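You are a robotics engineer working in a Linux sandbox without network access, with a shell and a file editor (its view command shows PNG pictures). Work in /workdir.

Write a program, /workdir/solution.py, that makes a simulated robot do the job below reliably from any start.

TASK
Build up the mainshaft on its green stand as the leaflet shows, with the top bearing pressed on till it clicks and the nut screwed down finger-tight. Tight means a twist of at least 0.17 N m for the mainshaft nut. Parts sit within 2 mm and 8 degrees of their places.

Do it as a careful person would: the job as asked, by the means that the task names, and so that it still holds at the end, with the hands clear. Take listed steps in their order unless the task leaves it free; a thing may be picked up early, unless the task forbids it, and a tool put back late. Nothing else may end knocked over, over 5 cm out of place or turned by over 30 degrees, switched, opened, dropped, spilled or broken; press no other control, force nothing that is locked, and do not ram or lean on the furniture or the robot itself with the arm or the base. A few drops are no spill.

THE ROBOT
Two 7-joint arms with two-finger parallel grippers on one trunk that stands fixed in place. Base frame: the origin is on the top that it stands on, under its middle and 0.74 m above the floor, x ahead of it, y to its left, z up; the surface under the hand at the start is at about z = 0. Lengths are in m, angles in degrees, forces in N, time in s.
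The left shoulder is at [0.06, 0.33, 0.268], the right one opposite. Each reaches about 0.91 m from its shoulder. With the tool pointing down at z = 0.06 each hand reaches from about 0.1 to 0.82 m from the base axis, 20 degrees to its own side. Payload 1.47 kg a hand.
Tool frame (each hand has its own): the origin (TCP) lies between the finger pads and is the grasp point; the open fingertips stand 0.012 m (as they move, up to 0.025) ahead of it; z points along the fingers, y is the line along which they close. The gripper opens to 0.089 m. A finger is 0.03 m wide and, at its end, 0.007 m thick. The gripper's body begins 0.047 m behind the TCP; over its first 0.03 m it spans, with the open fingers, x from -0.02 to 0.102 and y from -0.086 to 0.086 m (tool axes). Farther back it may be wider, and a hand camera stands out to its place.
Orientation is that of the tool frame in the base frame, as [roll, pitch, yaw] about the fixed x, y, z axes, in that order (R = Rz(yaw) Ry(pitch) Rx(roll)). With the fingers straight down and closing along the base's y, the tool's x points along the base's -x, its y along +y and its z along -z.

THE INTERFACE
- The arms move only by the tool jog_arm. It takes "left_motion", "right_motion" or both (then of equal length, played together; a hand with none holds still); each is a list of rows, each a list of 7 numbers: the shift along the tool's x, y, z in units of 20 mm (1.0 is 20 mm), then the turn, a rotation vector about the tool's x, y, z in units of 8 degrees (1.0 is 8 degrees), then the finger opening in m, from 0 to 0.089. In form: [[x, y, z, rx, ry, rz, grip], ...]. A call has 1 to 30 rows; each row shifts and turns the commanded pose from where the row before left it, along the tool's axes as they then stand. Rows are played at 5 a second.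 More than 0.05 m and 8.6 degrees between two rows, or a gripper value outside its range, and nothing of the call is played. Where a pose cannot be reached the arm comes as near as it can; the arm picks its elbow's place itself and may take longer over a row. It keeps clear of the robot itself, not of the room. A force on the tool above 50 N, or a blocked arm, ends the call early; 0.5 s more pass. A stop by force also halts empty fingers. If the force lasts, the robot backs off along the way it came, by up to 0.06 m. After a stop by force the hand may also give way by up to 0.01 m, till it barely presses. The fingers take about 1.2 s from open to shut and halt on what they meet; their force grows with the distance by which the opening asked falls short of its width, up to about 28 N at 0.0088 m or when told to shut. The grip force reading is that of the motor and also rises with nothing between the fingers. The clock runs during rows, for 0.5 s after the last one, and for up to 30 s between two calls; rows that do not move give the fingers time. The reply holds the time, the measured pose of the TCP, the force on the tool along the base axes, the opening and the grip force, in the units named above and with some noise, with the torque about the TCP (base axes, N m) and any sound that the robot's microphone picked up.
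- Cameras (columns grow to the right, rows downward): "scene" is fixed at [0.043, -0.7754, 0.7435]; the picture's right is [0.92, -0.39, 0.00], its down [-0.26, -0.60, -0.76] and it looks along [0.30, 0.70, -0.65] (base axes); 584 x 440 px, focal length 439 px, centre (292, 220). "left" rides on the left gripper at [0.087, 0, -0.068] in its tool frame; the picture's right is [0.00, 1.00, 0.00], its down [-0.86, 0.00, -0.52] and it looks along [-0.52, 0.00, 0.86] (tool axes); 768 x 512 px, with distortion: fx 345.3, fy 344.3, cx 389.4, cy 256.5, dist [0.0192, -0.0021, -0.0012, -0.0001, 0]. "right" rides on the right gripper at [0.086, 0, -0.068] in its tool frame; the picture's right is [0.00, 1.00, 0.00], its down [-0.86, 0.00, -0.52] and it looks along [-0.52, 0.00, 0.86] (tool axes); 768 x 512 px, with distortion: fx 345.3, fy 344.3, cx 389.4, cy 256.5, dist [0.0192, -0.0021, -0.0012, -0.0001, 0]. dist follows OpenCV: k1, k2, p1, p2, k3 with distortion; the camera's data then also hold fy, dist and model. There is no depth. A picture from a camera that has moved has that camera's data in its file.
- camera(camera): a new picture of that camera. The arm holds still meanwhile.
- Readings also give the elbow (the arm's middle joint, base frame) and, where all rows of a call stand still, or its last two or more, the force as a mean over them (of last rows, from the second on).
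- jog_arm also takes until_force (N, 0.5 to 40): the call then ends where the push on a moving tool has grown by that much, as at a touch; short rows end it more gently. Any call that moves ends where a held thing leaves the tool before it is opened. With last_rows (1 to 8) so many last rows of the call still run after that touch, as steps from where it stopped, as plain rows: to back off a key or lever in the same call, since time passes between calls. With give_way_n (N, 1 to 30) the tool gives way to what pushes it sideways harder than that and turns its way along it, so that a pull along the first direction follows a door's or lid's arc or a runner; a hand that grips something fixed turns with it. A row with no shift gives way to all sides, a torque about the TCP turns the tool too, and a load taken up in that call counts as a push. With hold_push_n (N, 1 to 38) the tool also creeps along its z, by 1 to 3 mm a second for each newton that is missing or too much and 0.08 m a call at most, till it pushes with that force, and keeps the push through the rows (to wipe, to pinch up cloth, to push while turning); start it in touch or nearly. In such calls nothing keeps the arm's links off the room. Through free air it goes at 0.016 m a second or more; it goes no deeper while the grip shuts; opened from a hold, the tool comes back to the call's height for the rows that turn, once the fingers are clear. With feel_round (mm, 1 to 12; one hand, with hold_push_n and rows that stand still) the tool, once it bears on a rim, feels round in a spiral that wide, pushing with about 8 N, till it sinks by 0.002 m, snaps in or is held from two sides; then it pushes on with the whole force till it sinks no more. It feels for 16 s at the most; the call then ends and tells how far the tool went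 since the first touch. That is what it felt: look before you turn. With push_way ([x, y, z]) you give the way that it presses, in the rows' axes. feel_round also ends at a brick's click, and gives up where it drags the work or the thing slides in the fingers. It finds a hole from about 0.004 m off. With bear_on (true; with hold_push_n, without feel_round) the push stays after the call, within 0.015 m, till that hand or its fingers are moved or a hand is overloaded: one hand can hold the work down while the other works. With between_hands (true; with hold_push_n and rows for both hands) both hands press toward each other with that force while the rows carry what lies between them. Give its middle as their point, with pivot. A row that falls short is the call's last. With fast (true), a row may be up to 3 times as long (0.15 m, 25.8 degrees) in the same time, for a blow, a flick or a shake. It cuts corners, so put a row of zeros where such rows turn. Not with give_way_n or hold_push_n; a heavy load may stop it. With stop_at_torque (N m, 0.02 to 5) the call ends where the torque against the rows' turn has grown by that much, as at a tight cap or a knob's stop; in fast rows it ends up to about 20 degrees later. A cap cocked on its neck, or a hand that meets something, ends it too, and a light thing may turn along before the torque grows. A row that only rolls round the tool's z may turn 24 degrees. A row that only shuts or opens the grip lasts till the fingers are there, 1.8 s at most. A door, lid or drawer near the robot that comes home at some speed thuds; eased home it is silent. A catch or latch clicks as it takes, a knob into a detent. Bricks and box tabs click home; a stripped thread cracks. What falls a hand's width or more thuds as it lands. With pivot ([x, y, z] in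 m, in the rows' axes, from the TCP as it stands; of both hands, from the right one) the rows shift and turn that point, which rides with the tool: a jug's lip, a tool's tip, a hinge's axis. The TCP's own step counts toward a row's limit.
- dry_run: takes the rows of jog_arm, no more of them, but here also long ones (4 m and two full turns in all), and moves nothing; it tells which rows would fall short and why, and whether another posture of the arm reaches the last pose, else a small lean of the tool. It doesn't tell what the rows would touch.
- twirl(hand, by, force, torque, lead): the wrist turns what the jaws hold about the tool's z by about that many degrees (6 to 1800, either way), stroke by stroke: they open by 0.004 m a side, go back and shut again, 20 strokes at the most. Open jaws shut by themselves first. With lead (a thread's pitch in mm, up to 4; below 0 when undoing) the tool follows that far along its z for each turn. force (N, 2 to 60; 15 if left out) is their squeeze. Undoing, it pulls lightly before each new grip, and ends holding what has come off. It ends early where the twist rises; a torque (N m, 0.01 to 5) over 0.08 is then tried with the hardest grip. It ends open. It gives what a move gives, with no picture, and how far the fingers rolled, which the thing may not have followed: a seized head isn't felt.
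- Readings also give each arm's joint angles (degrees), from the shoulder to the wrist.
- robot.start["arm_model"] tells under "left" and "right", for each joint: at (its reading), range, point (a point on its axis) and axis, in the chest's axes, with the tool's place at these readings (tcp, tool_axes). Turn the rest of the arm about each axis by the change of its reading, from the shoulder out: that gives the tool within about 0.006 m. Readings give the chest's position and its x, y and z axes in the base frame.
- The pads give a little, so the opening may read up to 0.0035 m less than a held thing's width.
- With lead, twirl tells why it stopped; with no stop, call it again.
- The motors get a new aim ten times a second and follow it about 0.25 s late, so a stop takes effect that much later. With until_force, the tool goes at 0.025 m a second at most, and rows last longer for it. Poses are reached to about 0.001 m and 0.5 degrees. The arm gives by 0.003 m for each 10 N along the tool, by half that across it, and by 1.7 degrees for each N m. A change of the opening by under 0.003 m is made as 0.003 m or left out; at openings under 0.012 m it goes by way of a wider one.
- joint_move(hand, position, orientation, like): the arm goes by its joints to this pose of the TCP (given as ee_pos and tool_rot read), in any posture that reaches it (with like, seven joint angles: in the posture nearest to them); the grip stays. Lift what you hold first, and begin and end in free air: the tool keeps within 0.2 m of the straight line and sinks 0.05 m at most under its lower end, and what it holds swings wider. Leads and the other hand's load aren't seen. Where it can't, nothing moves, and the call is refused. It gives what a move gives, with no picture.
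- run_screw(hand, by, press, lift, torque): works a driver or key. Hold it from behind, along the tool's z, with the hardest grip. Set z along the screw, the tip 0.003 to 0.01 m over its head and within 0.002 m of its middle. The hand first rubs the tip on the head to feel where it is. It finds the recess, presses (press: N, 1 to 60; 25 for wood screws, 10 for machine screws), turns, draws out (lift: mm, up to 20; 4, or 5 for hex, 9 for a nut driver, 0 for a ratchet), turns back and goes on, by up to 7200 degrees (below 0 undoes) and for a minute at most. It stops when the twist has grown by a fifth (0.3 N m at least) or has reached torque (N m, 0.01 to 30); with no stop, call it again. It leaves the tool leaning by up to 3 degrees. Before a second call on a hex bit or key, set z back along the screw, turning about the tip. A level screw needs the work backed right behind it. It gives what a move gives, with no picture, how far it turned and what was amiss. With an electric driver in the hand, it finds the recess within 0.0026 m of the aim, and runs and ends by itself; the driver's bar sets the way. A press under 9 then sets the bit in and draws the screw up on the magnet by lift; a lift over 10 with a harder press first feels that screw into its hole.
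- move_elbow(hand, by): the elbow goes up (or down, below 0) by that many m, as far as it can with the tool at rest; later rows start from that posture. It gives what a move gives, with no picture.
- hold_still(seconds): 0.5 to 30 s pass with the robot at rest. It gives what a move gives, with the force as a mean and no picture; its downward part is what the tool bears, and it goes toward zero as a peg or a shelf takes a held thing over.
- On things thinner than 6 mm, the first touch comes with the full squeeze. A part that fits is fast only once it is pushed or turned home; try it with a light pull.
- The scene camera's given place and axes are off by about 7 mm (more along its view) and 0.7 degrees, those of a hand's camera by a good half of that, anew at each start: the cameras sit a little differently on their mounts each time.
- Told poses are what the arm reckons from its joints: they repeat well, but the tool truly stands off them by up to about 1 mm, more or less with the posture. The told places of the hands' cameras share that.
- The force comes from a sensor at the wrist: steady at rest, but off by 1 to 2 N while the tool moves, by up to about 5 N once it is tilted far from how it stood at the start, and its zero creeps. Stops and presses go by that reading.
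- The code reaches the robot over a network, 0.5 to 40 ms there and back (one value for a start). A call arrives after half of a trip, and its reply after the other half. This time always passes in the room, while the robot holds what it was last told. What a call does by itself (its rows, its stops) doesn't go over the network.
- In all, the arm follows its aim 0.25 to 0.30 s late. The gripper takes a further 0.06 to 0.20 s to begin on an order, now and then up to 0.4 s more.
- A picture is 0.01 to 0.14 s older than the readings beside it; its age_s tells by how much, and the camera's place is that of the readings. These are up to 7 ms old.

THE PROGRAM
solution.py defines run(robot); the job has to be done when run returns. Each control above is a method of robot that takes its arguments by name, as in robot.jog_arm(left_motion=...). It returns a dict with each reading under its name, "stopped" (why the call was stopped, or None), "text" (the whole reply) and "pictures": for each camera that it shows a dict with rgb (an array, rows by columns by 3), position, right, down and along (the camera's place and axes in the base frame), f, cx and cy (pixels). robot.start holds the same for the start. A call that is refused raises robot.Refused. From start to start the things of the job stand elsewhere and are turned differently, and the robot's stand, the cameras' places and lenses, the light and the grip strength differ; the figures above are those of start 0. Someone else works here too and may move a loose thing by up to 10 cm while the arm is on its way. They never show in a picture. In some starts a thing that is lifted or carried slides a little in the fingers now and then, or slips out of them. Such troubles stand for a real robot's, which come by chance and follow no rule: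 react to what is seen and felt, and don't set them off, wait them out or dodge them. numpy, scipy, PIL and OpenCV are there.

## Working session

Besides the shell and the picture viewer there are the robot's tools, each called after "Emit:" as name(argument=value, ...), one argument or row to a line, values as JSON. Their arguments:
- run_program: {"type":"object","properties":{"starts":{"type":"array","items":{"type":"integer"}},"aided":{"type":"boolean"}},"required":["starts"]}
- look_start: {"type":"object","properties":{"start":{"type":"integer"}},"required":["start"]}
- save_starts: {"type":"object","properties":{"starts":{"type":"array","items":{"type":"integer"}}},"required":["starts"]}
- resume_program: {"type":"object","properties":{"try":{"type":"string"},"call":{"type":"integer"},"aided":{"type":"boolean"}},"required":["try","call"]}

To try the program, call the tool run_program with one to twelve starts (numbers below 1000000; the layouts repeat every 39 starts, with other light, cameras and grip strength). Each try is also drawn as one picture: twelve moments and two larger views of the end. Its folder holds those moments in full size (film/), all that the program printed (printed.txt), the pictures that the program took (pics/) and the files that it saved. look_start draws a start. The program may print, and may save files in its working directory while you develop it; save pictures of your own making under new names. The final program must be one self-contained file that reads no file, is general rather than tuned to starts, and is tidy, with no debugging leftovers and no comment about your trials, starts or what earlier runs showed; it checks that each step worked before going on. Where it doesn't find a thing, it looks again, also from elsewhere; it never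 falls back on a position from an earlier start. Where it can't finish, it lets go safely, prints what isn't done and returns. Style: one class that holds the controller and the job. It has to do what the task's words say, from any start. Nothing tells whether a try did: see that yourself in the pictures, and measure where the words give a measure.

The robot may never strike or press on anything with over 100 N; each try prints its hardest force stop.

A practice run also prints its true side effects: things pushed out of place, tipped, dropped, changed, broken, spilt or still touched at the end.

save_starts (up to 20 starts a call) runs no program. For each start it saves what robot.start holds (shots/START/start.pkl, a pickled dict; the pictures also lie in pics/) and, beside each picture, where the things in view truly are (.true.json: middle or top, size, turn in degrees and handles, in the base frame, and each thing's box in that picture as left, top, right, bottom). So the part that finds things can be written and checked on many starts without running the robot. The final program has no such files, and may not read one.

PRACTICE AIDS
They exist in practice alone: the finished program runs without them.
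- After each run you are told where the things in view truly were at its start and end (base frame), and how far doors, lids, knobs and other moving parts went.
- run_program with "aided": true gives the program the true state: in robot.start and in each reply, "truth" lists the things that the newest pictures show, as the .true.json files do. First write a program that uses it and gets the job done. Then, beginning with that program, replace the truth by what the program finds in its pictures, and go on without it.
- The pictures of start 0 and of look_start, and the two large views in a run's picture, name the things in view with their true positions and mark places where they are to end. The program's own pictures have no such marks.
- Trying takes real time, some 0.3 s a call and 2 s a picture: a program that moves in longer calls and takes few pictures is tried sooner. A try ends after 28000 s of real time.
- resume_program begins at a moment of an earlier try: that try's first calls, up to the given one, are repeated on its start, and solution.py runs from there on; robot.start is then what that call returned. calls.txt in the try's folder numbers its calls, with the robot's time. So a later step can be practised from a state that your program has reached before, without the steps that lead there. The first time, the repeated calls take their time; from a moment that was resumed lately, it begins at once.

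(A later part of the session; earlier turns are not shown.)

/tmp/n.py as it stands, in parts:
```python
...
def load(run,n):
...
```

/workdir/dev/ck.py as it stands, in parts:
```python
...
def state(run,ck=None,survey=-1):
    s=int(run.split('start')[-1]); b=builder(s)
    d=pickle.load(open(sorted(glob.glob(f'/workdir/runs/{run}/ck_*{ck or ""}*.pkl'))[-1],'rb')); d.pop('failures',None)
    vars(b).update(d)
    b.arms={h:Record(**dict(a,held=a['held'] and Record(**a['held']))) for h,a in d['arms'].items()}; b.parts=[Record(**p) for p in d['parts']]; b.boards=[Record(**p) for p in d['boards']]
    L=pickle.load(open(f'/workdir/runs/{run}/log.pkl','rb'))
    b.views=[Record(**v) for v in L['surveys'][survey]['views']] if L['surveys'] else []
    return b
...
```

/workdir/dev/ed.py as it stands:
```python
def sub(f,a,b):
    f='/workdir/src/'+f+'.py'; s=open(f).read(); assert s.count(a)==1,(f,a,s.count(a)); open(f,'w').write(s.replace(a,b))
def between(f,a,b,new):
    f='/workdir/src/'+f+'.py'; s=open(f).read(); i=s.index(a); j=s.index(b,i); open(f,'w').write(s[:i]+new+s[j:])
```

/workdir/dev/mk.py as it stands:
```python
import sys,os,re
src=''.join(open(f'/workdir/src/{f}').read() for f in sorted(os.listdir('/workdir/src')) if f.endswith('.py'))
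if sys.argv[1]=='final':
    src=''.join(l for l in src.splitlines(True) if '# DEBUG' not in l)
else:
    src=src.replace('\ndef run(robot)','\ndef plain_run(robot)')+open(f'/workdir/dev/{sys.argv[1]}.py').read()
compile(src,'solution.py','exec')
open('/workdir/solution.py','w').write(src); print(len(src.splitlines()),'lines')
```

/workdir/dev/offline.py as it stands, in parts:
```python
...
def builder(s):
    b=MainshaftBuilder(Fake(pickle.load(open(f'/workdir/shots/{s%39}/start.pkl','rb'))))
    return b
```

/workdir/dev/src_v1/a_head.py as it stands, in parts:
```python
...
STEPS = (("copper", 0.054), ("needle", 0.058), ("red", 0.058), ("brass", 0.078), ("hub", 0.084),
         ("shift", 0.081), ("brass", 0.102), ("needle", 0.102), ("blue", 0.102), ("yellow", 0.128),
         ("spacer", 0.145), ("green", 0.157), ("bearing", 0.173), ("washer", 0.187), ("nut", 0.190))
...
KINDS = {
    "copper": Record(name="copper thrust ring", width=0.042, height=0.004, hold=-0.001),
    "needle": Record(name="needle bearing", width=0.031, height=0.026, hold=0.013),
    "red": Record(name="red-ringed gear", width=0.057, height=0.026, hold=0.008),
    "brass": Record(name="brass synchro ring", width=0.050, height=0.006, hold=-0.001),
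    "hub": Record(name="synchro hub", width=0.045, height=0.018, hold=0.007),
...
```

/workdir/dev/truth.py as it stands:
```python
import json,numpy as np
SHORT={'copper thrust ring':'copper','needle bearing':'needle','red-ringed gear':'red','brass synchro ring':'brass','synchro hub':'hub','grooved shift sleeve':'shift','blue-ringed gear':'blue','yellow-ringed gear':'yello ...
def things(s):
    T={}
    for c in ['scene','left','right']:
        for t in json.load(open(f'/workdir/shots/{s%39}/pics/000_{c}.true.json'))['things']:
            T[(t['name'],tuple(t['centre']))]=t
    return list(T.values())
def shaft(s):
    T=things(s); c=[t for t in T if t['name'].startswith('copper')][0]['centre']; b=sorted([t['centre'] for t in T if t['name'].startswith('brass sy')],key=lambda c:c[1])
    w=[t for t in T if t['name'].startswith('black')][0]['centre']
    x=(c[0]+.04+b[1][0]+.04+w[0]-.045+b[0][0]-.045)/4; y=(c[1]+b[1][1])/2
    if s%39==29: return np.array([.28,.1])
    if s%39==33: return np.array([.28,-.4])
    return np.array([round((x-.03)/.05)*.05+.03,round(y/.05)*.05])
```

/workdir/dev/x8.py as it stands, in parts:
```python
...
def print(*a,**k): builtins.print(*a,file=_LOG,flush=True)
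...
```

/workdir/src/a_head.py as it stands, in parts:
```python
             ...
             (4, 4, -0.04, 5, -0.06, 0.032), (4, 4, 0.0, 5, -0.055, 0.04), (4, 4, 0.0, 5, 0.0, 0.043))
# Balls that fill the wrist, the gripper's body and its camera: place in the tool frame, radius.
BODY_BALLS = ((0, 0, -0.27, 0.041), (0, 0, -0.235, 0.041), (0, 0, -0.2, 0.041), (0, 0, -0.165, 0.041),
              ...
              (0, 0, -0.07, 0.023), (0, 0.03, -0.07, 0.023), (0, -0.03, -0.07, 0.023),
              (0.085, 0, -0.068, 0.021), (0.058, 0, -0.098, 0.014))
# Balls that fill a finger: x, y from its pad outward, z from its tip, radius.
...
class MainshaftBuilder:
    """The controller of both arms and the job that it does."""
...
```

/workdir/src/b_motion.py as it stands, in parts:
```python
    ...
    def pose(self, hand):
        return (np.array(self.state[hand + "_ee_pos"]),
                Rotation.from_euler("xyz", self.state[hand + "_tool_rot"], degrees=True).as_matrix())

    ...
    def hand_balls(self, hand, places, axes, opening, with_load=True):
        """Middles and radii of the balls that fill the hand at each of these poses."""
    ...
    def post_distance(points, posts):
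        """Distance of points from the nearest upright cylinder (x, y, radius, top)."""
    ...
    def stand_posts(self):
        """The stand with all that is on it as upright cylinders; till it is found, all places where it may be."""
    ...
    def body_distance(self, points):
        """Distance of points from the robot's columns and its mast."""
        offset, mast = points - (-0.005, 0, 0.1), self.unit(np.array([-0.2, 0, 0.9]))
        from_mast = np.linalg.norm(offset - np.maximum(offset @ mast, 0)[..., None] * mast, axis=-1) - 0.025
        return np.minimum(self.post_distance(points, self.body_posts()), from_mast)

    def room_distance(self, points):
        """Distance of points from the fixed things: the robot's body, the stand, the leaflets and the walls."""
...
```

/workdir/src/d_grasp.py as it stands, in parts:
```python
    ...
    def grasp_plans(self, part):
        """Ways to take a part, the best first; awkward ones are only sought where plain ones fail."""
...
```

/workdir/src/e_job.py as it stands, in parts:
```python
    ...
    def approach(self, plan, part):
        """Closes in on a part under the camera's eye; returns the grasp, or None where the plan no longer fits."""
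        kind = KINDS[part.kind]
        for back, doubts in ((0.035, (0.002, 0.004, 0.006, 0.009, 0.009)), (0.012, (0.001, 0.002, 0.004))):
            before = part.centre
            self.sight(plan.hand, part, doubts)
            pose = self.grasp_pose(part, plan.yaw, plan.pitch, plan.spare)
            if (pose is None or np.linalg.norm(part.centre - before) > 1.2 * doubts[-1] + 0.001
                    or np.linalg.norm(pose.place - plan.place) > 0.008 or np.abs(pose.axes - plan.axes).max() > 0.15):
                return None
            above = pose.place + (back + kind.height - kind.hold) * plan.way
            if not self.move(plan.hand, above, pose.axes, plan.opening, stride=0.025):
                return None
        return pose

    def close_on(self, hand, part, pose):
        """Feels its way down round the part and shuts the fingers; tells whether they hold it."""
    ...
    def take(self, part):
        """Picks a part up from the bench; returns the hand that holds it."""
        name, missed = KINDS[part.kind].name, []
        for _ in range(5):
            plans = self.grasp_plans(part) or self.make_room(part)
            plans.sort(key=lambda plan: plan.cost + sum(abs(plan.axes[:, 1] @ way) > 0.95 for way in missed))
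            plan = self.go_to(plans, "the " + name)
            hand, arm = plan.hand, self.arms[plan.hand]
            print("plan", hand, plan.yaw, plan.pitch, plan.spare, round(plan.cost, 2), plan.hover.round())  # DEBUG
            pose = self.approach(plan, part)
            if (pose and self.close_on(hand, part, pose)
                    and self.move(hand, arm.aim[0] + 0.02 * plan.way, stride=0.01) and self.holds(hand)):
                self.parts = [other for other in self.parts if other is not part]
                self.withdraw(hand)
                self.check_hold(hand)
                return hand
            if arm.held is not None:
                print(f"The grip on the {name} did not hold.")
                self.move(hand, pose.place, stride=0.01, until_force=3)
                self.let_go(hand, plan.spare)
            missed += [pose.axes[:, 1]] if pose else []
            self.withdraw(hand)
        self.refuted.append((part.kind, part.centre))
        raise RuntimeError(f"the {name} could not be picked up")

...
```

```bash
cd /workdir; cat src/c4_find.py
```

```text
    # ------------------------------------------------------------- finding things

    def mosaic(self, views, points, measure):
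        """What the measure gives for the pictures as they lie on a grid, averaged; and how well each cell is seen."""
        total, weights = 0.0, 0.0
        for view in views:
            flat, seen = self.from_above(view, view.rgb, points)
            weight = seen * np.maximum(self.unit(view.eye - points)[..., 2] - 0.55, 0) ** 2
            if weight.any():
                total, weights = total + weight * measure(view, flat, seen), weights + weight
        return total / (weights + np.full(points.shape[:2], 0.01)), weights

    def find_boards(self):
        def wood(view, flat, _):
            return np.linalg.norm(self.tint(view, cv2.blur(flat, (2, 2)))[..., :2] - WOOD, axis=2) < 0.13

        points = self.bench_grid(0.002, BOARD)
        mask = cv2.morphologyEx((self.mosaic(self.views, points, wood)[0] > 0.5).astype(np.uint8),
                                cv2.MORPH_OPEN, np.ones((7, 7)))
        self.boards = []
        for outline in cv2.findContours(mask, cv2.RETR_EXTERNAL, cv2.CHAIN_APPROX_SIMPLE)[0]:
            (column, row), sides, angle = cv2.minAreaRect(outline)
            if min(sides) > 80:
                self.boards.append(Record(centre=points[0, 0, :2] + 0.002 * np.array([row, column]), yaw=-angle,
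                                          half=0.001 * (np.array(sides[::-1]) + 1)))

    def round_places(self, points):
        """The places on the grid round which the pictures show circular edges, and how clearly; the best first."""
        x, y = np.meshgrid(*[np.arange(-16.0, 17)] * 2)
        square = np.maximum(x * x + y * y, 1)
        rings = [np.exp(-(np.sqrt(square) - radius) ** 2) for radius in np.arange(4, 16, 1.25)]

        def roundness(view, flat, seen):
            field = self.edge_field(flat, faint=0.06) * seen[..., None]
            along, across = cv2.split(field)
            answers = [cv2.filter2D(along, -1, ring * (x * x - y * y) / square / ring.sum())
                       + cv2.filter2D(across, -1, ring * 2 * x * y / square / ring.sum()) for ring in rings]
            return cv2.dilate(np.linalg.norm(np.maximum(answers, 0), axis=0), np.ones((3, 3)))

        return self.peaks(points, cv2.GaussianBlur(self.mosaic(self.views, points, roundness)[0], (0, 0), 1.5))

    def changed_places(self):
        """The places where something shows that was not there at the first look, and how clearly; the best first."""
        def detail(_, flat, seen):
            shade, seen = np.log(flat.mean(axis=2, dtype=np.float32) + 12), seen.astype(np.float32)
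            around = cv2.GaussianBlur(shade * seen, (0, 0), 7) / (cv2.GaussianBlur(seen, (0, 0), 7) + 1e-4)
            return cv2.GaussianBlur(shade, (0, 0), 1) - around

        if self.first_look is None:
            return []
        points, window = self.bench_grid(0.002, 0), np.ones((3, 3))
        points[..., 2] = self.ground_height(points, 0)
        before, seen_before = self.mosaic(self.first_look.views, points, detail)
        now, seen = self.mosaic(self.views, points, detail)
        change = np.maximum(np.maximum(now - cv2.dilate(before, window), cv2.erode(before, window) - now), 0)
        change = 10 * np.minimum(cv2.GaussianBlur(change * (np.minimum(seen, seen_before) > 0.02), (0, 0), 4),
                                 cv2.GaussianBlur(np.abs(now), (0, 0), 4))
        return self.peaks(points, change * np.where(self.astray(points), 0.2, 1))

    def peaks(self, points, votes):
        """The places off the shaft and the robot at which the votes peak, with these votes; the best first."""
        peaks = ((votes == cv2.dilate(votes, np.ones((11, 11)))) & (votes > 0.15) & (self.body_distance(points) > 0.002)
                 & (np.linalg.norm(points[..., :2] - self.stand, axis=-1) > 0.036))
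        return sorted(zip(points[peaks], votes[peaks]), key=lambda pair: -pair[1])

    def astray(self, points):
        """How far astray the points are: 1 by the bench's other work or at the leaflets' foot, 2 beyond it."""
        ahead, aside = np.moveaxis(points[..., :2] - self.stand, -1, 0)
        busy = (np.abs(aside) > 0.46) | ((ahead > 0.21) & (np.abs(aside) < 0.25)) | ((ahead > -0.06) & (aside > 0.35))
        return np.where(ahead > 0.25, 2, busy)

    def miscolour(self, part, patches):
        """How far the colour of the part's top is from that of its kind; a glint may have paled it."""
        radius, height, red, blue, darkest, brightest = FACES[part.kind]
        around = np.radians(np.arange(0, 360, 15))[:, None]
        ring = (part.centre + (height / 1000 - KINDS[part.kind].height / 2) * part.axis
                + radius / 1000 * (np.cos(around) * part.mark + np.sin(around) * np.cross(part.axis, part.mark)))
        if self.lies(part):
            ring, darkest, brightest = part.centre + 0.2 * (ring - ring.mean(axis=0)), -3, 1
        tints = np.array([np.median(self.tint(p.view, self.sample(p.view.rgb, self.project(p.view, ring))), axis=0)
                          for p in patches])
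        paled = np.linspace(0, 1.15, 24)
        allowed = self.lies(part) | (paled >= np.interp(tints[:, 2:], (-0.1, 0.5), (0.65, 0)))
        off = np.linalg.norm(tints[:, None, :2] - paled[:, None] * (red, blue), axis=2) + 9 * ~allowed
        glint = 0.7 if len(patches) < 3 else 0
        return (max(np.median(off.min(axis=1)) - 0.08, 0) + 0.5 * max(darkest - np.median(tints[:, 2]), 0)
                + 0.5 * max(tints[:, 2].min() - brightest - glint, 0))

    def foot(self, part):
        """The part's lowest point."""
        kind, axis = KINDS[part.kind], part.axis * (1 if part.axis[2] > 0 else -1)
        return part.centre - (kind.height * axis + kind.width * self.unit(UP - axis[2] * axis)) / 2

    def supports(self, part):
        """How far the part would rise to rest on what is surely under it, on a slab nearby, and on a pedestal."""
        foot = self.foot(part)
        return np.array([self.ground_height(np.array([foot, part.centre]), -0.006).min(),
                         self.ground_height(part.centre[None])[0], BOARD + PEDESTAL * self.thin(part)]) - foot[2]

    def judged(self, part, patches):
        """The part with its score lessened where its colour or its height over the ground is amiss."""
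        sunk, rise, _ = self.supports(part)
        afloat = max(-rise - PEDESTAL * self.thin(part) - 0.004, sunk - 0.005, 0)
        part.raw = part.score, self.miscolour(part, patches), afloat  # DEBUG
        part.score = part.score - 40 * afloat - self.miscolour(part, patches)
        return part

    def guesses(self, views, place, kinds):
        """The likeliest fits of parts of these kinds that stand or lean at the place."""
        patches = self.best_patches(views, place, 0.042, 5)
        ground, found = self.ground_height(place[None])[0], []
        for name in kinds if patches else ():
            kind = KINDS[name]
            middle = np.r_[place[:2], ground + kind.height / 2 + 0.007 * (kind.height < 0.008)]
            part = Record(kind=name, centre=middle, axis=UP, mark=AHEAD)
            part = self.fit(part, patches[:3], (0.003, 0.003, 0.002, 0.12, 0.12, 0.3), rounds=4, tries=120)
            found.append(self.judged(part, patches))
        return [self.refit(part, patches, ((0.002, 0.002, 0.1), (0.003, 0.003, 0.25)))
                for part in sorted(found, key=lambda part: -part.score)[:4] if part.score > 0.2]

    def fallen_guesses(self, views, place, kinds):
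        """The likeliest fits of parts of these kinds that lean or lie on their side at the place."""
        patches, found = self.best_patches(views, np.r_[place[:2], place[2] + 0.015], 0.042, 5), []
        for name in kinds if len(patches) > 1 else ():
            for lean, doubt, step in ((20, 0.15, 60), (45, 0.15, 45), (90, 0.03, 30))[:2 + (name not in TOPPLING)]:
                starts = []
                for yaw in range(0, 360, step):
                    level = self.turn(UP, yaw)
                    part = Record(kind=name, centre=place, axis=self.turn(level[:, 1], lean) @ UP, mark=level[:, 1])
                    part.centre = place + (place - self.foot(part)) * UP
                    spread = (0.007, 0.007, 0.001 + doubt / 50, 0.4 if lean == 90 else 0.2, doubt, 0.2)
                    starts.append(self.fit(part, patches[:3], spread, about=level, rounds=4, tries=300))
                starts.sort(key=lambda part: -part.score)
                found += [self.refit(part, patches, ((0.003, 0.003, 0.1),)) for part in starts[:len(starts) // 4]]
        return found

    def refit(self, part, patches, doubts):
        """The best of several fits, one for each doubt about the part's place and height (m) and lean (radians).

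        A part that seems to lean is also tried level, which is the likelier where the ground is even.
        """
        fits = [self.fit(part, patches, (shift, shift, rise, lean, lean, 0.25), about=self.axes_of(part))
                for shift, rise, lean in doubts]
        best = max((self.judged(fit, patches) for fit in fits),
                   key=lambda fit: fit.score - 15 * abs(fit.centre[2] - part.centre[2]))
        if not 7 < self.angle(best.axis, UP) < 35:
            return best
        level = Record(**{**vars(best), "axis": UP, "mark": self.unit(best.mark * (1, 1, 0))})
        level = self.judged(self.fit(level, patches, (0.003, 0.003, 0.002, 0.01, 0.01, 0.25)), patches)
        reach = KINDS[part.kind].width / 2
        even = self.ground_height(best.centre[None], reach) == self.ground_height(best.centre[None], -reach)
        return level if level.score > best.score - 0.08 * even[0] else best

    def fixture(self, part):
        """How well a fit is explained by what was there at the first look: a pedestal, or the same edges."""
        if self.first_look is None:
            return 0.0
        for old in self.first_look.parts:
            if np.linalg.norm((old.centre - part.centre)[:2]) < 0.008:
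                return 0.25 * self.thin(old)
        patches = self.best_patches(self.first_look.views, part.centre, 0.042, 4)
        return np.clip(self.agreement(part, patches, np.zeros((1, 6)), 1)[0][0], 0, 0.35)

    def merit(self, part, votes, known):
        """How likely a fit is a real part: more so where one is known to be, less so where none was."""
        refuted = sum(kind == part.kind and np.linalg.norm(place - part.centre) < 0.02 for kind, place in self.refuted)
        odd = ((part.kind in UPTURNED.values()) + int(0.2 < abs(part.axis[2]) < 0.87)
               + int(self.lies(part) and self.thin(part)))
        again = any(old.kind == part.kind and np.linalg.norm(old.centre - part.centre) < 0.008 for old in known)
        doubt = -0.1 if again else 0.25 * bool(self.astray(part.centre)) + self.fixture(part)
        return part.score + 0.5 * min(votes, 0.7) - doubt - 0.15 * (odd + refuted)

    def find_parts(self):
        """Finds the parts that are still needed in the pictures of the bench."""
        most = len(self.needed) + 8 + 3 * self.mishaps
        searches = [(self.guesses, self.round_places(self.bench_grid(0.002, 0.022))[:most])] * 3
        searches.append((self.fallen_guesses, self.changed_places()[:most]))
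        known, guesses, self.parts = [part for part in self.parts if part.score > 0.5], [], []
        for turn, (guess, places) in enumerate(searches):
            sure = [part for part in self.parts if part.score > 0.62 - 0.12 * (part.kind == "hub")]
            kinds = [name for name in dict.fromkeys(self.needed) if self.lacks(name, sure)]
            likely = [part for part in self.parts if part.score > 0.55]
            kinds += [UPTURNED[name] for name in UPTURNED if turn >= 2 and self.lacks(name, likely)]
            for place, votes in places:
                if self.stands_apart(place, sure):
                    guesses += [(self.merit(part, votes, known), part) for part in guess(self.views, place, kinds)
                                if part.score > 0.2 + 0.17 * self.astray(part.centre)]
            self.parts = []
            for merit, part in sorted(guesses, key=lambda pair: -pair[0]):
                if (merit > 0.45 and self.body_distance(part.centre) > 0 and self.stands_apart(part.centre, self.parts)
                        and self.lacks(self.upright(part.kind), self.parts)):
                    self.parts.append(part)
        self.dbg = guesses  # DEBUG
        for part in self.parts:
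            self.set_level(part)
        if self.first_look is None:
            self.first_look = Record(views=self.views, parts=[Record(**vars(part)) for part in self.parts])

    @staticmethod
    def upright(name):
        return name.split()[0]

    def lacks(self, name, parts):
        """Whether more parts of this kind are needed than these."""
        return sum(self.upright(part.kind) == name for part in parts) < self.needed.count(name)

    @staticmethod
    def lies(part):
        """Whether the part lies on its side."""
        return abs(part.axis[2]) < 0.5

    @staticmethod
    def thin(part):
        return KINDS[part.kind].height < 0.008

    @staticmethod
    def stands_apart(place, parts):
        return all(np.linalg.norm((place - part.centre)[:2]) > KINDS[part.kind].width / 2 + 0.005 for part in parts)

    def set_level(self, part, eye=None):
        """Takes a part that hardly leans as level, and any part as resting on the ground or pedestal just under it."""
        if self.angle(part.axis, UP) < 7:
            part.axis, part.mark = UP, self.unit(part.mark * (1, 1, 0))
        errors, ray = self.supports(part), UP if eye is None else eye - part.centre
        error = errors[np.argmin(np.abs(errors))]
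        if abs(error) < 0.0035 or errors[0] > 0:
            part.centre = part.centre + error * ray / ray[2]

    def find_clutter(self):
        """Marks what else stands on the bench, and the bare places on which a part can be put down."""
        def strange(view, flat, _):
            tint = self.tint(view, flat)
            rough = cv2.blur(np.abs(tint[..., 2] - cv2.blur(tint[..., 2], (3, 3))), (3, 3))
            return (np.linalg.norm(tint[..., :2] - on_board[..., None] * WOOD, axis=2) > 0.12) | (rough > 0.06)

        points = self.bench_grid(0.004, 0.012)
        on_board = self.ground_height(points) > 0
        odd, weights = self.mosaic(self.views, points, strange)
        known = np.minimum(self.room_distance(points), self.post_distance(points, self.part_posts()))
        edges = cv2.morphologyEx(on_board.astype(np.uint8), cv2.MORPH_GRADIENT, np.ones((9, 9))) > 0
        on_plate = (np.abs(points[..., :2] - self.stand) < 0.06).all(axis=-1)
        other = ndimage.binary_opening((odd > 0.6) & (known > 0.015) & ~edges & ~on_plate, np.ones((2, 2)))
        spots = points[::2, ::2][other[::2, ::2]]
        self.clutter = np.c_[spots[:, :2], np.tile((0.005, 0.085), (len(spots), 1))]
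        room = 0.004 * ndimage.distance_transform_edt(np.pad((odd < 0.4) & (weights > 0.05) & ~edges & ~on_plate, 1))
        self.bare = points[::6, ::6][room[1:-1:6, 1:-1:6] > 0.042]
        self.dbg = odd, other, room[1:-1, 1:-1] > 0.042  # DEBUG

    def locate_shaft(self, hand, views):
        """Finds the shaft's tip as this arm reckons it, in its pictures from all sides."""
        tip = Record(kind="tip", centre=np.r_[self.stand, SHAFT_TOP - 0.01], axis=UP, mark=AHEAD)
        patches = [self.patch(Record(**{**vars(view), "blockers": NOTHING}), tip.centre, 0.035) for view in views]
        fits = [self.fit(tip, patches, (0.006, 0.006, 0.0007, 1e-4, 1e-4, 1e-4), tries=300) for _ in range(4)]
        tip = max(fits, key=lambda fit: fit.score)
        print("tip", hand, (tip.centre * 1000).round(1), [round(f.score, 2) for f in fits])  # DEBUG
        if tip.score < 0.33:
            self.arms[hand].grey = None
            if not any(arm.over_shaft for arm in self.arms.values()):
                self.refuted.append(("tip", tip.centre))
                self.stand = None
            raise RuntimeError("the shaft's tip was not found")
        self.arms[hand].shaft = self.arms[hand].tip = self.stand = tip.centre[:2]
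        self.arms[hand].over_shaft = True

    def survey(self):
        """Looks the bench over with both hands; a hand that does so for the first time also checks its camera."""
        if self.stand is None:
            self.find_stand()
        height, self.views = self.random.uniform(0.24, 0.3) if self.views else 0.3, []
        cells = self.bench_grid(0.03, 0.015)[2:-1 if self.mishaps > 1 else -3, 1:-1].reshape(-1, 3)
        for hand, arm in sorted(self.arms.items(), key=lambda item: self.parked(item[0])):
            self.park(HANDS[hand == "left"])
            circle = self.circle_shaft(hand) if arm.grey is None else []
            views = circle + self.look_over(hand, cells[cells[:, 1] * arm.side < 0.04], height, 8)
            if arm.grey is None and len(views) > 2:
                self.calibrate(hand, views, len(circle))
                if circle:
                    self.locate_shaft(hand, circle)
            self.views += views if arm.grey is not None else []
        self.look_closer()
        self.study()
        self.surveyed = True

    def look_closer(self):
        """Takes more pictures of those changed places that only one or two pictures show."""
        for hand in sorted(HANDS, key=self.parked):
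            places = [place for place, _ in self.changed_places()[:len(self.needed) + 6]
                      if len(self.best_patches(self.views, place, 0.042, 3)) < 3]
            if places and self.arms[hand].grey is not None:
                self.park(HANDS[hand == "left"])
                self.views += self.look_over(hand, np.array(places), 0.25, 4, 0.015)

    def study(self):
        self.find_boards()
        self.find_parts()
        self.find_clutter()

    def sight(self, hand, part, doubts):
        """Takes a close picture of a part and sets its pose right; a view along its axis doesn't tell its lean."""
        patch = self.patch(self.picture(hand), part.centre, 0.055)
        lean = 0.01 if abs(self.unit(patch.view.eye - part.centre) @ part.axis) > 0.92 else 0.3
        fit = self.refit(part, [patch], [(doubt, doubt / 2.5, min(60 * doubt, lean)) for doubt in doubts])
        self.report_fit("sight", fit, patch)  # DEBUG
        if fit.score < 0.42 - 0.08 * (part.kind == "hub" or self.angle(part.axis, UP) > 7):
            self.refuted.append((part.kind, part.centre))
            raise RuntimeError(f"the {KINDS[part.kind].name} is not where it was seen")
        self.set_level(fit, patch.view.eye)
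        vars(part).update(vars(fit))

    def measure_held(self, hand):
        """Finds how the held part sits between the fingers; it has slid only where that fits clearly better."""
        held, (place, axes) = self.arms[hand].held, self.pose(hand)
        part = Record(kind=held.kind, centre=place + axes @ held.centre, axis=axes @ held.axis, mark=axes @ held.mark)
        view = self.picture(hand)
        view.blockers = NOTHING
        patches = [self.patch(view, part.centre, 0.045)]
        near, *far = [self.fit(part, patches, (shift, 0.0004, shift, 0.008, lean, 0.02), axes, axes)
                      for shift, lean in ((0.001, 0.03), (0.003, 0.1), (0.006, 0.2), (0.006, 0.2), (0.008, 0.4))]
        ray = self.unit(near.centre - view.eye)
        near.centre = near.centre + 0.5 * ray * (ray @ (part.centre - near.centre))
        fit = max([near] + far, key=lambda fit: fit.score + 0.06 * (fit is near))
        self.report_fit("held" + " FAR" * (fit is not near), fit, patches[0])  # DEBUG
        if fit.score < 0.3:
            raise RuntimeError(f"the {KINDS[held.kind].name} does not sit well in the fingers")
        held.centre, held.mark = axes.T @ (fit.centre - place) * (1, 0, 1), axes.T @ fit.mark
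        held.axis = self.unit(axes.T @ fit.axis * (1, abs(axes[:, 1] @ fit.axis) > 0.06, 1))

    def shaft_views(self):
        """Two pictures of the shaft from different sides."""
        hand = min((hand for hand in HANDS if self.arms[hand].over_shaft), key=self.parked)
        arm, views = self.arms[hand], []
        self.park(HANDS[hand == "left"])
        wrist = np.clip(self.joints(hand)[6], -150, 150) + self.random.uniform(-10, 10)
        for angle in wrist - np.sign(wrist) * np.array([0, 130, 65]):
            if len(views) < 2 and self.travel(hand, np.r_[arm.watch[:6], angle]):
                views.append(self.picture(hand))
        if not views:
            raise RuntimeError("the shaft cannot be looked at")
        heights = np.arange(0.06, SHAFT_TOP - 0.005, 0.004)
        for view in views:
            view.blockers = np.array([(*arm.tip, z) for z in heights]), np.where(heights < SPLINE_TOP, 0.012, 0.0075)
        return views

    def has_landed(self, name, seat):
        """Whether a part is on the shaft that was not there after the last step, seen from the same postures."""
        hand, changes = self.last_look[0].hand, []
        around = np.radians(np.arange(0, 360, 10))
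        ring = self.arms[hand].tip + FACES[name][0] / 1000 * np.c_[np.cos(around), np.sin(around)]
        heights = np.arange(seat, SHAFT_TOP + 0.002, 0.003) + FACES[name][1] / 1000
        rings = np.array([np.c_[ring, np.full(len(ring), height)] for height in heights])
        self.park(HANDS[hand == "left"])
        for old in self.last_look:
            if self.travel(hand, old.posture):
                then, now = (np.log(self.sample(cv2.blur(view.rgb, (5, 5)), self.project(view, rings)) + 12.0)
                             - np.log(np.median(view.rgb) + 12) for view in (old, self.picture(hand)))
                changes.append(np.percentile(np.abs(now - then).max(axis=2), 65, axis=1))
        if not changes:
            raise RuntimeError("the shaft cannot be looked at")
        print("change", name, np.min(changes, axis=0).max().round(3), np.max(changes, axis=1).round(3).tolist())  # DEBUG
        return bool(np.min(changes, axis=0).max() > 0.15)

    def find_on_shaft(self, name, seat):
        """The part of this kind as it is seen on the shaft, at its seat or stuck above it."""
        kind, views, fits = KINDS[name], self.shaft_views(), []
        tip = self.arms[views[0].hand].tip
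        play = SHAPES[name][0][0][0] / 1000 - 0.012
        starts = [(seat, 0.0006, 0.03)] + [(z, 0.001, 0.06) for z in np.arange(seat + 0.004, SHAFT_TOP + 0.004, 0.007)]
        starts += [(seat + rise, play / 2, 0.25) for rise in np.arange(0.003, 0.032, 0.002) if play > 0.002]
        for underside, shift, lean in starts:
            part = Record(kind=name, centre=np.r_[tip, underside + kind.height / 2], axis=UP, mark=AHEAD)
            patches = [self.patch(view, part.centre, 0.045) for view in views]
            spread = (shift, shift, 0.003, lean, lean, 0.3)
            fit = self.fit(part, patches, spread, rounds=7, tries=100 + round(600 * lean))
            fit.score -= self.miscolour(fit, patches) + 100 * max(seat + kind.height / 2 - 0.003 - fit.centre[2], 0)
            fit.aside, fit.views = fit.centre[:2] - tip, views
            fits.append(fit)
        self.dbg = fits  # DEBUG
        best = max(fits, key=lambda fit: fit.score + 0.04 * (fit is fits[0]))
        for view in views: self.report_fit("on shaft %.1f %.1f/%.2f" % (1000 * (best.centre[2] - kind.height / 2 - seat), 1000 * np.linalg.norm(best.aside), fits[0].score), best, self.patch(view, best.centre, 0.04))  # DEBUG
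        return best

    def sits(self, part, height):
        """Whether a part on the shaft is level and centred, with its underside no higher than this.

        The edges of black parts show less clearly, so that more is allowed for them.
        """
        errors = (part.centre[2] - KINDS[part.kind].height / 2 - height, np.linalg.norm(part.aside),
                  self.angle(part.axis, UP))
        return (np.divide(errors, (0.0028, 0.0025, 7)) < (1.7 if part.kind in BLACK else 1)).all()
```

```bash
cd /workdir; python - <<'E'
import sys; sys.path.insert(0,'dev')
from ed import *
sub('a_head','''# Balls that fill the wrist, the gripper's body and its camera: place in the tool frame, radius.''','''# Balls that fill the wrist, the gripper's body, its camera, the box on its back and its plug: place, radius.''')
sub('a_head','''              (0.085, 0, -0.068, 0.021), (0.058, 0, -0.098, 0.014))''','''              (0.085, 0, -0.068, 0.021), (0.058, 0, -0.098, 0.014),
              (-0.039, 0, -0.089, 0.024), (-0.039, 0, -0.104, 0.024), (0, -0.047, -0.167, 0.014))''')
sub('c4_find','return bool(np.min(changes, axis=0).max() > 0.15)','return bool(np.min(changes, axis=0).max() > 0.18)')
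sub('e_job','''plan.opening, stride=0.025):
                return None
        return pose''','''plan.opening, stride=0.025, until_force=8):
                return None
        return pose''')
sub('e_job','''            if (pose and self.close_on(hand, part, pose)
''','''            missed += [plan.axes[:, 1]] if pose or self.state["stopped"] else []
            if (pose and self.close_on(hand, part, pose)
''')
sub('e_job','''            missed += [pose.axes[:, 1]] if pose else []
''','')
E
python dev/mk.py x8; cat dev/x8.py | head -80; cat dev/sum.sh; ls runs | tail -8
```

```text
1965 lines


# ---- logged job
import pickle, time, builtins
_LOG=open('log.txt','w')
def print(*a,**k): builtins.print(*a,file=_LOG,flush=True)
np.set_printoptions(suppress=True,precision=1,linewidth=220)
class X(MainshaftBuilder):
    def report(s,tag,h):
        r=s.state; st=r['stopped']
        if st: st='TOUCH' if 'as much as was asked' in st else st
        ex=[l for l in r['text'].split('\n') if not any(l.startswith(k) for k in ('time','left_','right_','chest','left joints','right joints','stopped','hardest','stops so'))]
        print(' ',tag,h[0],' '.join('%.1f'%(v*1000) for v in r[h+'_ee_pos']),st or '','F',r[h+'_force'],r[h+'_torque'][2],'w',r[h+'_gripper_width'],r[h+'_grasp_force'],ex or '')
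    def peek(s,h):
        if 'truth' not in s.robot.start: return
        import sys,os; sys.path.insert(0,'/workdir/dev'); import truth as TR
        S=TR.shaft(int(os.getcwd().split('start')[-1])); held=s.arms[h].held; p,R=s.pose(h)
        T=[t for t in s.robot.camera(camera=h)['truth'] if TR.SHORT.get(t['name'])==held.kind and t['centre'][2]>0.06 and abs(t['centre'][2]-p[2])<0.05]
        for t in T:
            d=np.r_[np.array(t['centre'][:2])-S,t['centre'][2]-(p+R@held.centre)[2]]*1000
            print('     PEEK',held.kind,h[0],'off',d,'tool xy',(R.T@(d*(1,1,0)))[:2],'tilt',t['tilt'],'yaw',t['yaw'])
    def note(s,r):
        if r['stopped'] and 'as much as was asked' not in r['stopped']: print('  STOP',r['time'],r['stopped'])
        h=[l for l in r['text'].splitlines() if l.startswith('heard')]
        if h: print('  ',h,r['time'])
        return MainshaftBuilder.note(s,r)
    def report_fit(s,tag,f,p):
        v=p.view; c=s.project(v,f.centre); R=int(min(345*0.05/max((f.centre-v.eye)@v.axes[2],0.05),200))
        lo=np.clip(c-R,0,(760,500)).astype(int); w=Record(**vars(v)); w.rgb=v.rgb[lo[1]:lo[1]+2*R,lo[0]:lo[0]+2*R].copy(); w.centre=v.centre-lo
        s.fits.append((tag,dict(vars(f)),dict(vars(w)),s.state['time']))
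        print('  #%d'%(len(s.fits)-1),tag,f.kind,f.centre*1000,'tilt %.0f score %.2f'%(s.angle(f.axis,UP),f.score))
    def study(s):
        s.surveys.append(dict(views=[dict(vars(v)) for v in s.views],stand=s.stand,needed=list(s.needed),stack_top=s.stack_top,arms={h:dict(mount=a.mount,grey=a.grey,shaft=a.shaft,over_shaft=a.over_shaft) for h,a in s.arms.items()}))
        MainshaftBuilder.study(s)
        print('survey',len(s.views),'views',s.state['time'],{h:(a.over_shaft,a.mount*1000) for h,a in s.arms.items()},len(s.boards),'boards')
        print('  '+'; '.join('%s %.0f %.0f %.0f t%.0f %.2f'%(p.kind,*p.centre*1000,s.angle(p.axis,UP),p.score) for p in s.parts))
    def measure_held(s,h):
        held=s.arms[h].held; a,b=held.centre,held.axis
        MainshaftBuilder.measure_held(s,h)
        print('     held',a*1000,'->',held.centre*1000,'pitch %.1f -> %.1f'%tuple(np.degrees(np.arctan2(-v[0],-v[2])) for v in (b,held.axis)))
    def checkpoint(s,tag):
        d={k:v for k,v in vars(s).items() if k not in('robot','views','fits','surveys','dbg','state','first_look')}
        d['arms']={h:dict(vars(a),held=a.held and vars(a.held)) for h,a in s.arms.items()}; d['parts']=[vars(p) for p in s.parts]; d['boards']=[vars(p) for p in s.boards]
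        pickle.dump(d,open('ck_%07.1f_%s.pkl'%(s.state['time'],tag),'wb'))
    def do_step(s,name,seat):
        s.checkpoint('step_'+name); return MainshaftBuilder.do_step(s,name,seat)
    def lead_down(s,h,seat):
        s.checkpoint('lead_'+s.arms[h].held.kind); return MainshaftBuilder.lead_down(s,h,seat)
def restore(robot,f,cls=None):
    x=(cls or X).__new__(cls or X); d=pickle.load(open(f,'rb')); vars(x).update(d); x.robot=robot; x.state=robot.start; x.views=[]; x.fits=[]; x.surveys=[]
    x.arms={h:Record(**dict(a,held=a['held'] and Record(**a['held']))) for h,a in d['arms'].items()}; x.parts=[Record(**p) for p in d['parts']]; x.boards=[Record(**p) for p in d['boards']]
    return x
def run(robot):
    x=X(robot); x.fits=[]; x.surveys=[]; t0=time.time()
    try: x.build()
    finally:
        print('real',round(time.time()-t0),'sim',x.state['time'])
        pickle.dump(dict(fits=x.fits,surveys=x.surveys[:3]),open('log.pkl','wb'))
        builtins.print('needed',x.needed)

import os
class D(X):
    def hang_over_shaft(s,h,seat):
        arm=s.arms[h]; k=arm.held.kind
        chance={'nut':.75,'washer':.7,'bearing':.5,'needle':.3,'spacer':.3}.get(k,.15)
        if k not in s.dropped and arm.over_shaft and s.rng.random()<chance:
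            plans=s.shaft_plans(h,arm.held,0.19); s.park(HANDS[h=='left'])
            way=s.route(h,plans[0].hover) if plans else None
            if way:
                pts=[s.joints(h)]+way; u=s.rng.uniform(0.05,1)*len(way); i=int(u)
                for q in pts[1:i+1]+[pts[i]+(u-i)*(pts[i+1]-pts[i])]: s.swing_to(h,q)
                s.move(h,opening=KINDS[k].width+0.012); s.note(s.robot.hold_still(seconds=1.0)); s.dropped.append(k); arm.way_out=None
                print('DROPPED',k,(s.pose(h)[0]-np.r_[s.stand,0])*1000)
                s.check_hold(h)
        s.dropped.append(k)
        return X.hang_over_shaft(s,h,seat)
    def study(s):
        t=time.time(); X.study(s); print('  study %.0fs'%(time.time()-t))
        s.surveys[-1].update(parts=[dict(vars(p)) for p in s.parts],boards=[vars(p) for p in s.boards],refuted=list(s.refuted),time=s.state['time'])
        pickle.dump(s.surveys[-1],open('sv%d.pkl'%(len(s.surveys)-1),'wb')); s.surveys[-1]=None
for d in runs/$1_start*; do echo "--- $d $(tail -1 $d/log.txt)"; grep -E 'Mishap|Not done|take off|put down|refused|jogged|off posture|no way|heard|felt|STOP|twirl' $d/log.txt | grep -v "STOP.*sank" | grep -v "\['heard: snap'\]" | sed 's/stopped in row . (.* hand): //; s/; the commanded pose is now the measured one//; s/ F \[.*//' | cut -c1-130 | grep -v -E 'STOP.*(torque|twist)' ; done
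052_start1141
052_start1146
052_start1151
053_start1131
053_start1141
053_start1157
053_start1163
054_start1131
```

```bash
cd /workdir; cat dev/offline.py | head -40; nproc; ls runs | cut -d_ -f1 | sort | uniq -c | awk '{printf "%s:%s ",$2,$1}'; for r in $(ls runs | cut -d_ -f1 | sort -u); do n=$(ls runs/${r}_*/ck_*step_needle* 2>/dev/null | cut -d/ -f2 | sort -u | wc -l); [ $n -gt 0 ] && echo -n " [$r $n]"; done
```

```text
import sys,pickle,types,time; sys.path.insert(0,'/workdir/dev')
import numpy as np
from truth import *
src=''.join(open(f'/workdir/src/{f}').read() for f in sorted(__import__('os').listdir('/workdir/src')) if f.endswith('.py'))
exec(compile(src,'src','exec'),globals())
class Fake:
    class Refused(Exception): pass
    def __init__(s,st): s.start=st
def truth_part(t):
    return Record(kind=SHORT[t['name']],centre=np.array(t['centre']),axis=UP.copy(),mark=np.array([np.cos(np.radians(t['yaw'])),np.sin(np.radians(t['yaw'])),0]),tilt=t['tilt'])
def builder(s):
    b=MainshaftBuilder(Fake(pickle.load(open(f'/workdir/shots/{s%39}/start.pkl','rb'))))
    return b
2
003:1 004:1 005:1 006:1 007:1 008:1 009:1 010:1 011:1 012:1 013:1 014:1 015:1 016:1 017:6 018:8 019:1 020:1 021:1 022:2 023:2 024:1 025:1 026:1 027:6 028:1 029:12 030:1 031:1 032:12 033:12 034:1 035:1 036:1 037:1 038:1 039:1 040:12 041:12 042:12 043:1 044:1 045:1 046:1 047:8 048:8 049:1 050:1 051:6 052:8 053:4 054:1  [023 2] [027 6] [029 12] [032 12] [033 12] [039 1] [040 12] [051 5] [052 8] [053 4]
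```

```bash
cd /workdir; cat > /tmp/u.py <<'E'
import sys; sys.path.insert(0,'/workdir/dev')
import ck, offline
from ck import *
G=MainshaftBuilder.hand_balls.__globals__; NEW=G['BODY_BALLS']; OLD=NEW[:12]
runs=sorted(glob.glob('/workdir/runs/0[34][023]_start*'))[int(sys.argv[1])::2]
seen=set()
for r in runs:
    s=int(r.split('start')[-1]); b=builder(s)
    f=sorted(glob.glob(r+'/ck_*step_needle*.pkl'))
    if not f: continue
    d=pickle.load(open(f[0],'rb')); d.pop('failures',None); vars(b).update(d)
    b.arms={h:Record(**dict(a,held=a['held'] and Record(**a['held']))) for h,a in d['arms'].items()}; b.parts=[Record(**p) for p in d['parts']]; b.boards=[Record(**p) for p in d['boards']]
    out=[]
    for name,seat in STEPS[1:]:
        ps=[p for p in b.parts if p.kind==name]
        if not ps: continue
        p=max(ps,key=lambda p:p.score); res=[]
        for B in (OLD,NEW):
            G['BODY_BALLS']=B; pl=b.grasp_plans(p); res.append(pl[0] if pl else None)
        if None in res or abs(res[0].cost-res[1].cost)>0.15: out.append((name,[x and (x.hand[0],round(x.yaw),x.pitch,round(float(x.cost),2)) for x in res]))
        b.parts=[q for q in b.parts if q is not p]; b.stack_top=max(b.stack_top,seat+KINDS[name].height)
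    print(r.split('/')[-1],s%39,out,flush=True)
E
export OMP_NUM_THREADS=1 OPENBLAS_NUM_THREADS=1; (python /tmp/u.py 0 > /tmp/u0.txt 2>&1 &) ; timeout 550 python /tmp/u.py 1 > /tmp/u1.txt 2>&1; sleep 5; cat /tmp/u0.txt /tmp/u1.txt
```

```text
032_start120 3 [('yellow', [('r', 195, 15, 1.32), ('l', 195, 35, 2.08)]), ('nut', [('l', 138, 0, 0.23), ('r', 198, 8, 0.65)])]
032_start123 6 []
032_start125 8 []
032_start132 15 []
032_start135 18 [('nut', [('r', 207, 0, 0.57), ('r', 207, 8, 0.8)])]
032_start137 20 []
033_start141 24 []
033_start144 27 []
033_start147 30 []
033_start149 32 [('blue', [('l', 180, 0, 0.53), ('r', 225, 0, 0.74)]), ('yellow', [('r', 180, 0, 0.64), ('l', 150, 25, 1.46)])]
033_start153 36 []
033_start155 38 []
040_start158 2 [('needle', [('r', 180, 8, 0.67), ('r', 180, 25, 1.37)])]
040_start162 6 []
040_start166 10 [('yellow', [('l', 15, 0, 0.53), ('l', 0, 15, 0.9)])]
040_start170 14 []
040_start174 18 [('nut', [('r', 206, 0, 0.5), ('r', 206, 8, 0.74)])]
040_start178 22 [('shift', [('l', 90, 0, 0.31), ('l', 135, 8, 1.04)]), ('nut', [('r', 17, 8, 5.46), ('l', 137, -40, 5.83)])]
032_start117 0 [('green', [('r', 180, 0, 0.18), ('l', 120, 8, 0.62)])]
032_start122 5 []
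032_start124 7 [('blue', [('r', 240, -28, 1.86), ('r', 180, 25, 2.35)]), ('green', [('r', 75, 0, 0.99), ('l', 75, 15, 1.66)])]
032_start131 14 []
032_start133 16 [('yellow', [('r', 0, 0, 0.73), ('r', 345, 15, 1.02)])]
032_start136 19 [('red', [('r', 195, 15, 0.9), ('l', 195, 25, 1.68)])]
033_start140 23 [('hub', [('l', 180, 0, 0.22), ('r', 240, 15, 0.76)])]
033_start142 25 [('needle', [('r', 195, 8, 1.56), ('r', 195, 25, 2.31)])]
033_start146 29 [('spacer', [None, None])]
033_start148 31 [('needle', [('l', 165, 8, 3.33), ('r', 345, -28, 3.68)])]
033_start151 34 [('yellow', [('r', 150, 0, 0.43), ('r', 165, 0, 0.67)])]
033_start154 37 [('yellow', [('r', 240, 0, 0.34), ('r', 210, 15, 1.5)])]
040_start156 0 [('green', [('r', 180, 0, 0.19), ('l', 120, 8, 0.62)])]
040_start160 4 [('needle', [('r', 225, 8, 3.16), ('r', 30, -55, 3.58)])]
040_start163 7 [('green', [('r', 75, 0, 1.0), ('l', 75, 15, 1.72)])]
040_start169 13 []
040_start172 16 [('yellow', [('r', 0, 0, 0.71), ('r', 15, 8, 1.0)])]
040_start176 20 []
```

```bash
cd /workdir; cat > /tmp/v.py <<'E'
import sys; sys.path.insert(0,'/workdir/dev')
from ck import *
G=MainshaftBuilder.hand_balls.__globals__; NEW=G['BODY_BALLS']; OLD=NEW[:12]
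import re
for l in open('/tmp/u0.txt').readlines()+open('/tmp/u1.txt').readlines():
    r,_,out=l.split(' ',2); out=dict(eval(out)); r='/workdir/runs/'+r
    if not out: continue
    s=int(r.split('start')[-1]); b=builder(s)
    f=sorted(glob.glob(r+'/ck_*step_needle*.pkl'))
    d=pickle.load(open(f[0],'rb')); d.pop('failures',None); vars(b).update(d)
    b.arms={h:Record(**dict(a,held=a['held'] and Record(**a['held']))) for h,a in d['arms'].items()}; b.parts=[Record(**p) for p in d['parts']]; b.boards=[Record(**p) for p in d['boards']]
    for name,seat in STEPS[1:]:
        ps=[p for p in b.parts if p.kind==name]
        if not ps: continue
        p=max(ps,key=lambda p:p.score)
        if name in out and out[name][0]:
            G['BODY_BALLS']=OLD; pl=b.grasp_plans(p)[0]; G['BODY_BALLS']=NEW
            B,rad=b.hand_balls(pl.hand,pl.place+np.array([0,.015,.04,.08])[:,None]*pl.way,np.tile(pl.axes,(4,1,1)),pl.opening)
            f=lambda g:'%4.0f/%4.0f/%4.0f'%tuple(1000*(g-rad)[:,sl].min() for sl in (slice(0,12),slice(12,14),slice(14,15)))
            print(s,name,round(pl.yaw),pl.pitch,'body',f(b.body_distance(B)),'stand',f(b.post_distance(B,b.stand_posts())),'room',f(b.room_distance(B)),'clut',f(b.post_distance(B,b.clutter)),(p.centre*1000).round())
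        b.parts=[q for q in b.parts if q is not p]; b.stack_top=max(b.stack_top,seat+KINDS[name].height)
E
python /tmp/v.py
```

```text
120 yellow 195 15 body   24/   1/ 104 stand  100/ 172/ 197 room   24/   1/ 104 clut  129/ 116/ 189 [95. 14.  8.]
120 nut 138 0 body   34/   5/ 108 stand   49/ 152/ 118 room   34/   5/ 108 clut  164/ 135/ 221 [118. -51.   6.]
135 nut 207 0 body  270/ 263/ 284 stand   19/   1/  42 room   19/   1/  42 clut   38/ 137/ 141 [368. -97.   6.]
149 blue 180 0 body  264/ 235/ 302 stand   25/  -8/  72 room   25/  -8/  72 clut  300/ 331/ 313 [365.   2.  12.]
149 yellow 180 0 body   20/  -9/  91 stand   31/ 152/ 143 room   20/  -9/  91 clut  141/ 118/ 182 [114. -11.   8.]
158 needle 180 8 body   26/   5/ 109 stand   79/ 176/ 130 room   26/   5/ 109 clut  224/ 229/ 323 [107.   5.  13.]
158 needle 135 0 body  354/ 342/ 404 stand  101/ 101/ 187 room   21/ 101/ 109 clut  292/ 284/ 313 [455. 115.  13.]
166 yellow 15 0 body   32/ 153/ 153 stand   19/  -2/  55 room   19/  -2/  55 clut  140/ 258/ 266 [195.  59.   8.]
174 nut 206 0 body  271/ 264/ 285 stand   22/   2/  45 room   22/   2/  45 clut   30/ 135/ 139 [370. -96.   6.]
178 shift 90 0 body   35/   8/ 114 stand  159/ 206/ 176 room   35/   8/ 114 clut  132/ 145/ 239 [ 57. -98.  12.]
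178 nut 17 8 body   17/ 124/  82 stand   28/  -2/  79 room   17/  -2/  79 clut  150/ 270/ 260 [ 211. -237.    6.]
117 green 180 0 body   29/   8/  91 stand   34/ 148/ 126 room   29/   8/  91 clut  157/ 139/ 196 [122. -42.   8.]
124 blue 240 -28 body   64/ 127/ 112 stand  328/ 424/ 446 room   64/ 127/ 112 clut   18/  -3/  92 [ 136. -455.   12.]
124 green 75 0 body   26/   0/  95 stand  145/ 156/ 151 room   26/   0/  95 clut  301/ 388/ 355 [  9. -96.   8.]
133 yellow 0 0 body   52/ 159/ 178 stand   19/  -4/  56 room   19/  -4/  56 clut  177/ 285/ 265 [199. -73.   8.]
136 red 195 15 body   29/   5/ 105 stand   37/ 105/ 123 room   29/   5/ 105 clut  259/ 318/ 277 [102.   6.  13.]
140 hub 180 0 body   24/   2/ 110 stand   69/ 171/ 186 room   24/   2/ 110 clut   90/  99/ 134 [116.  38.   9.]
142 needle 105 0 body   54/  98/ 168 stand   67/ 135/  90 room   54/  98/  90 clut  144/ 167/ 254 [156.  71.  13.]
142 needle 195 8 body   17/   3/ 105 stand   56/ 161/ 165 room   17/   3/ 105 clut  114/ 102/ 172 [94. 23. 13.]
148 needle 240 15 body   41/  96/  67 stand  116/ 183/ 208 room   41/  96/  67 clut  328/ 335/ 405 [  65. -139.   13.]
148 needle 165 8 body    7/   2/ 101 stand   71/ 187/ 178 room    7/   2/ 101 clut  269/ 308/ 283 [88. -9. 13.]
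151 yellow 150 0 body   34/  17/  93 stand  227/ 330/ 350 room   34/  17/  93 clut   86/  88/ 153 [ 83. -94.   8.]
154 yellow 240 0 body   23/  -7/  75 stand  169/ 200/ 274 room   23/  -7/  75 clut  154/ 254/ 276 [81. 71.  8.]
156 green 180 0 body   29/   7/  91 stand   34/ 148/ 126 room   29/   7/  91 clut  155/ 136/ 192 [122. -41.   8.]
160 needle 150 0 body  207/ 186/ 230 stand  337/ 347/ 353 room  130/ 186/ 230 clut   15/  77/ 151 [ 287. -519.   13.]
160 needle 225 8 body    8/   2/  83 stand  156/ 199/ 262 room    8/   2/  83 clut   90/  96/ 149 [77. 36. 13.]
163 green 75 0 body   27/   0/  96 stand  146/ 157/ 151 room   27/   0/  96 clut  217/ 185/ 262 [ 11. -96.   8.]
172 yellow 0 0 body   50/ 157/ 176 stand   20/  -3/  57 room   20/  -3/  57 clut  180/ 287/ 303 [197. -71.   8.]
```

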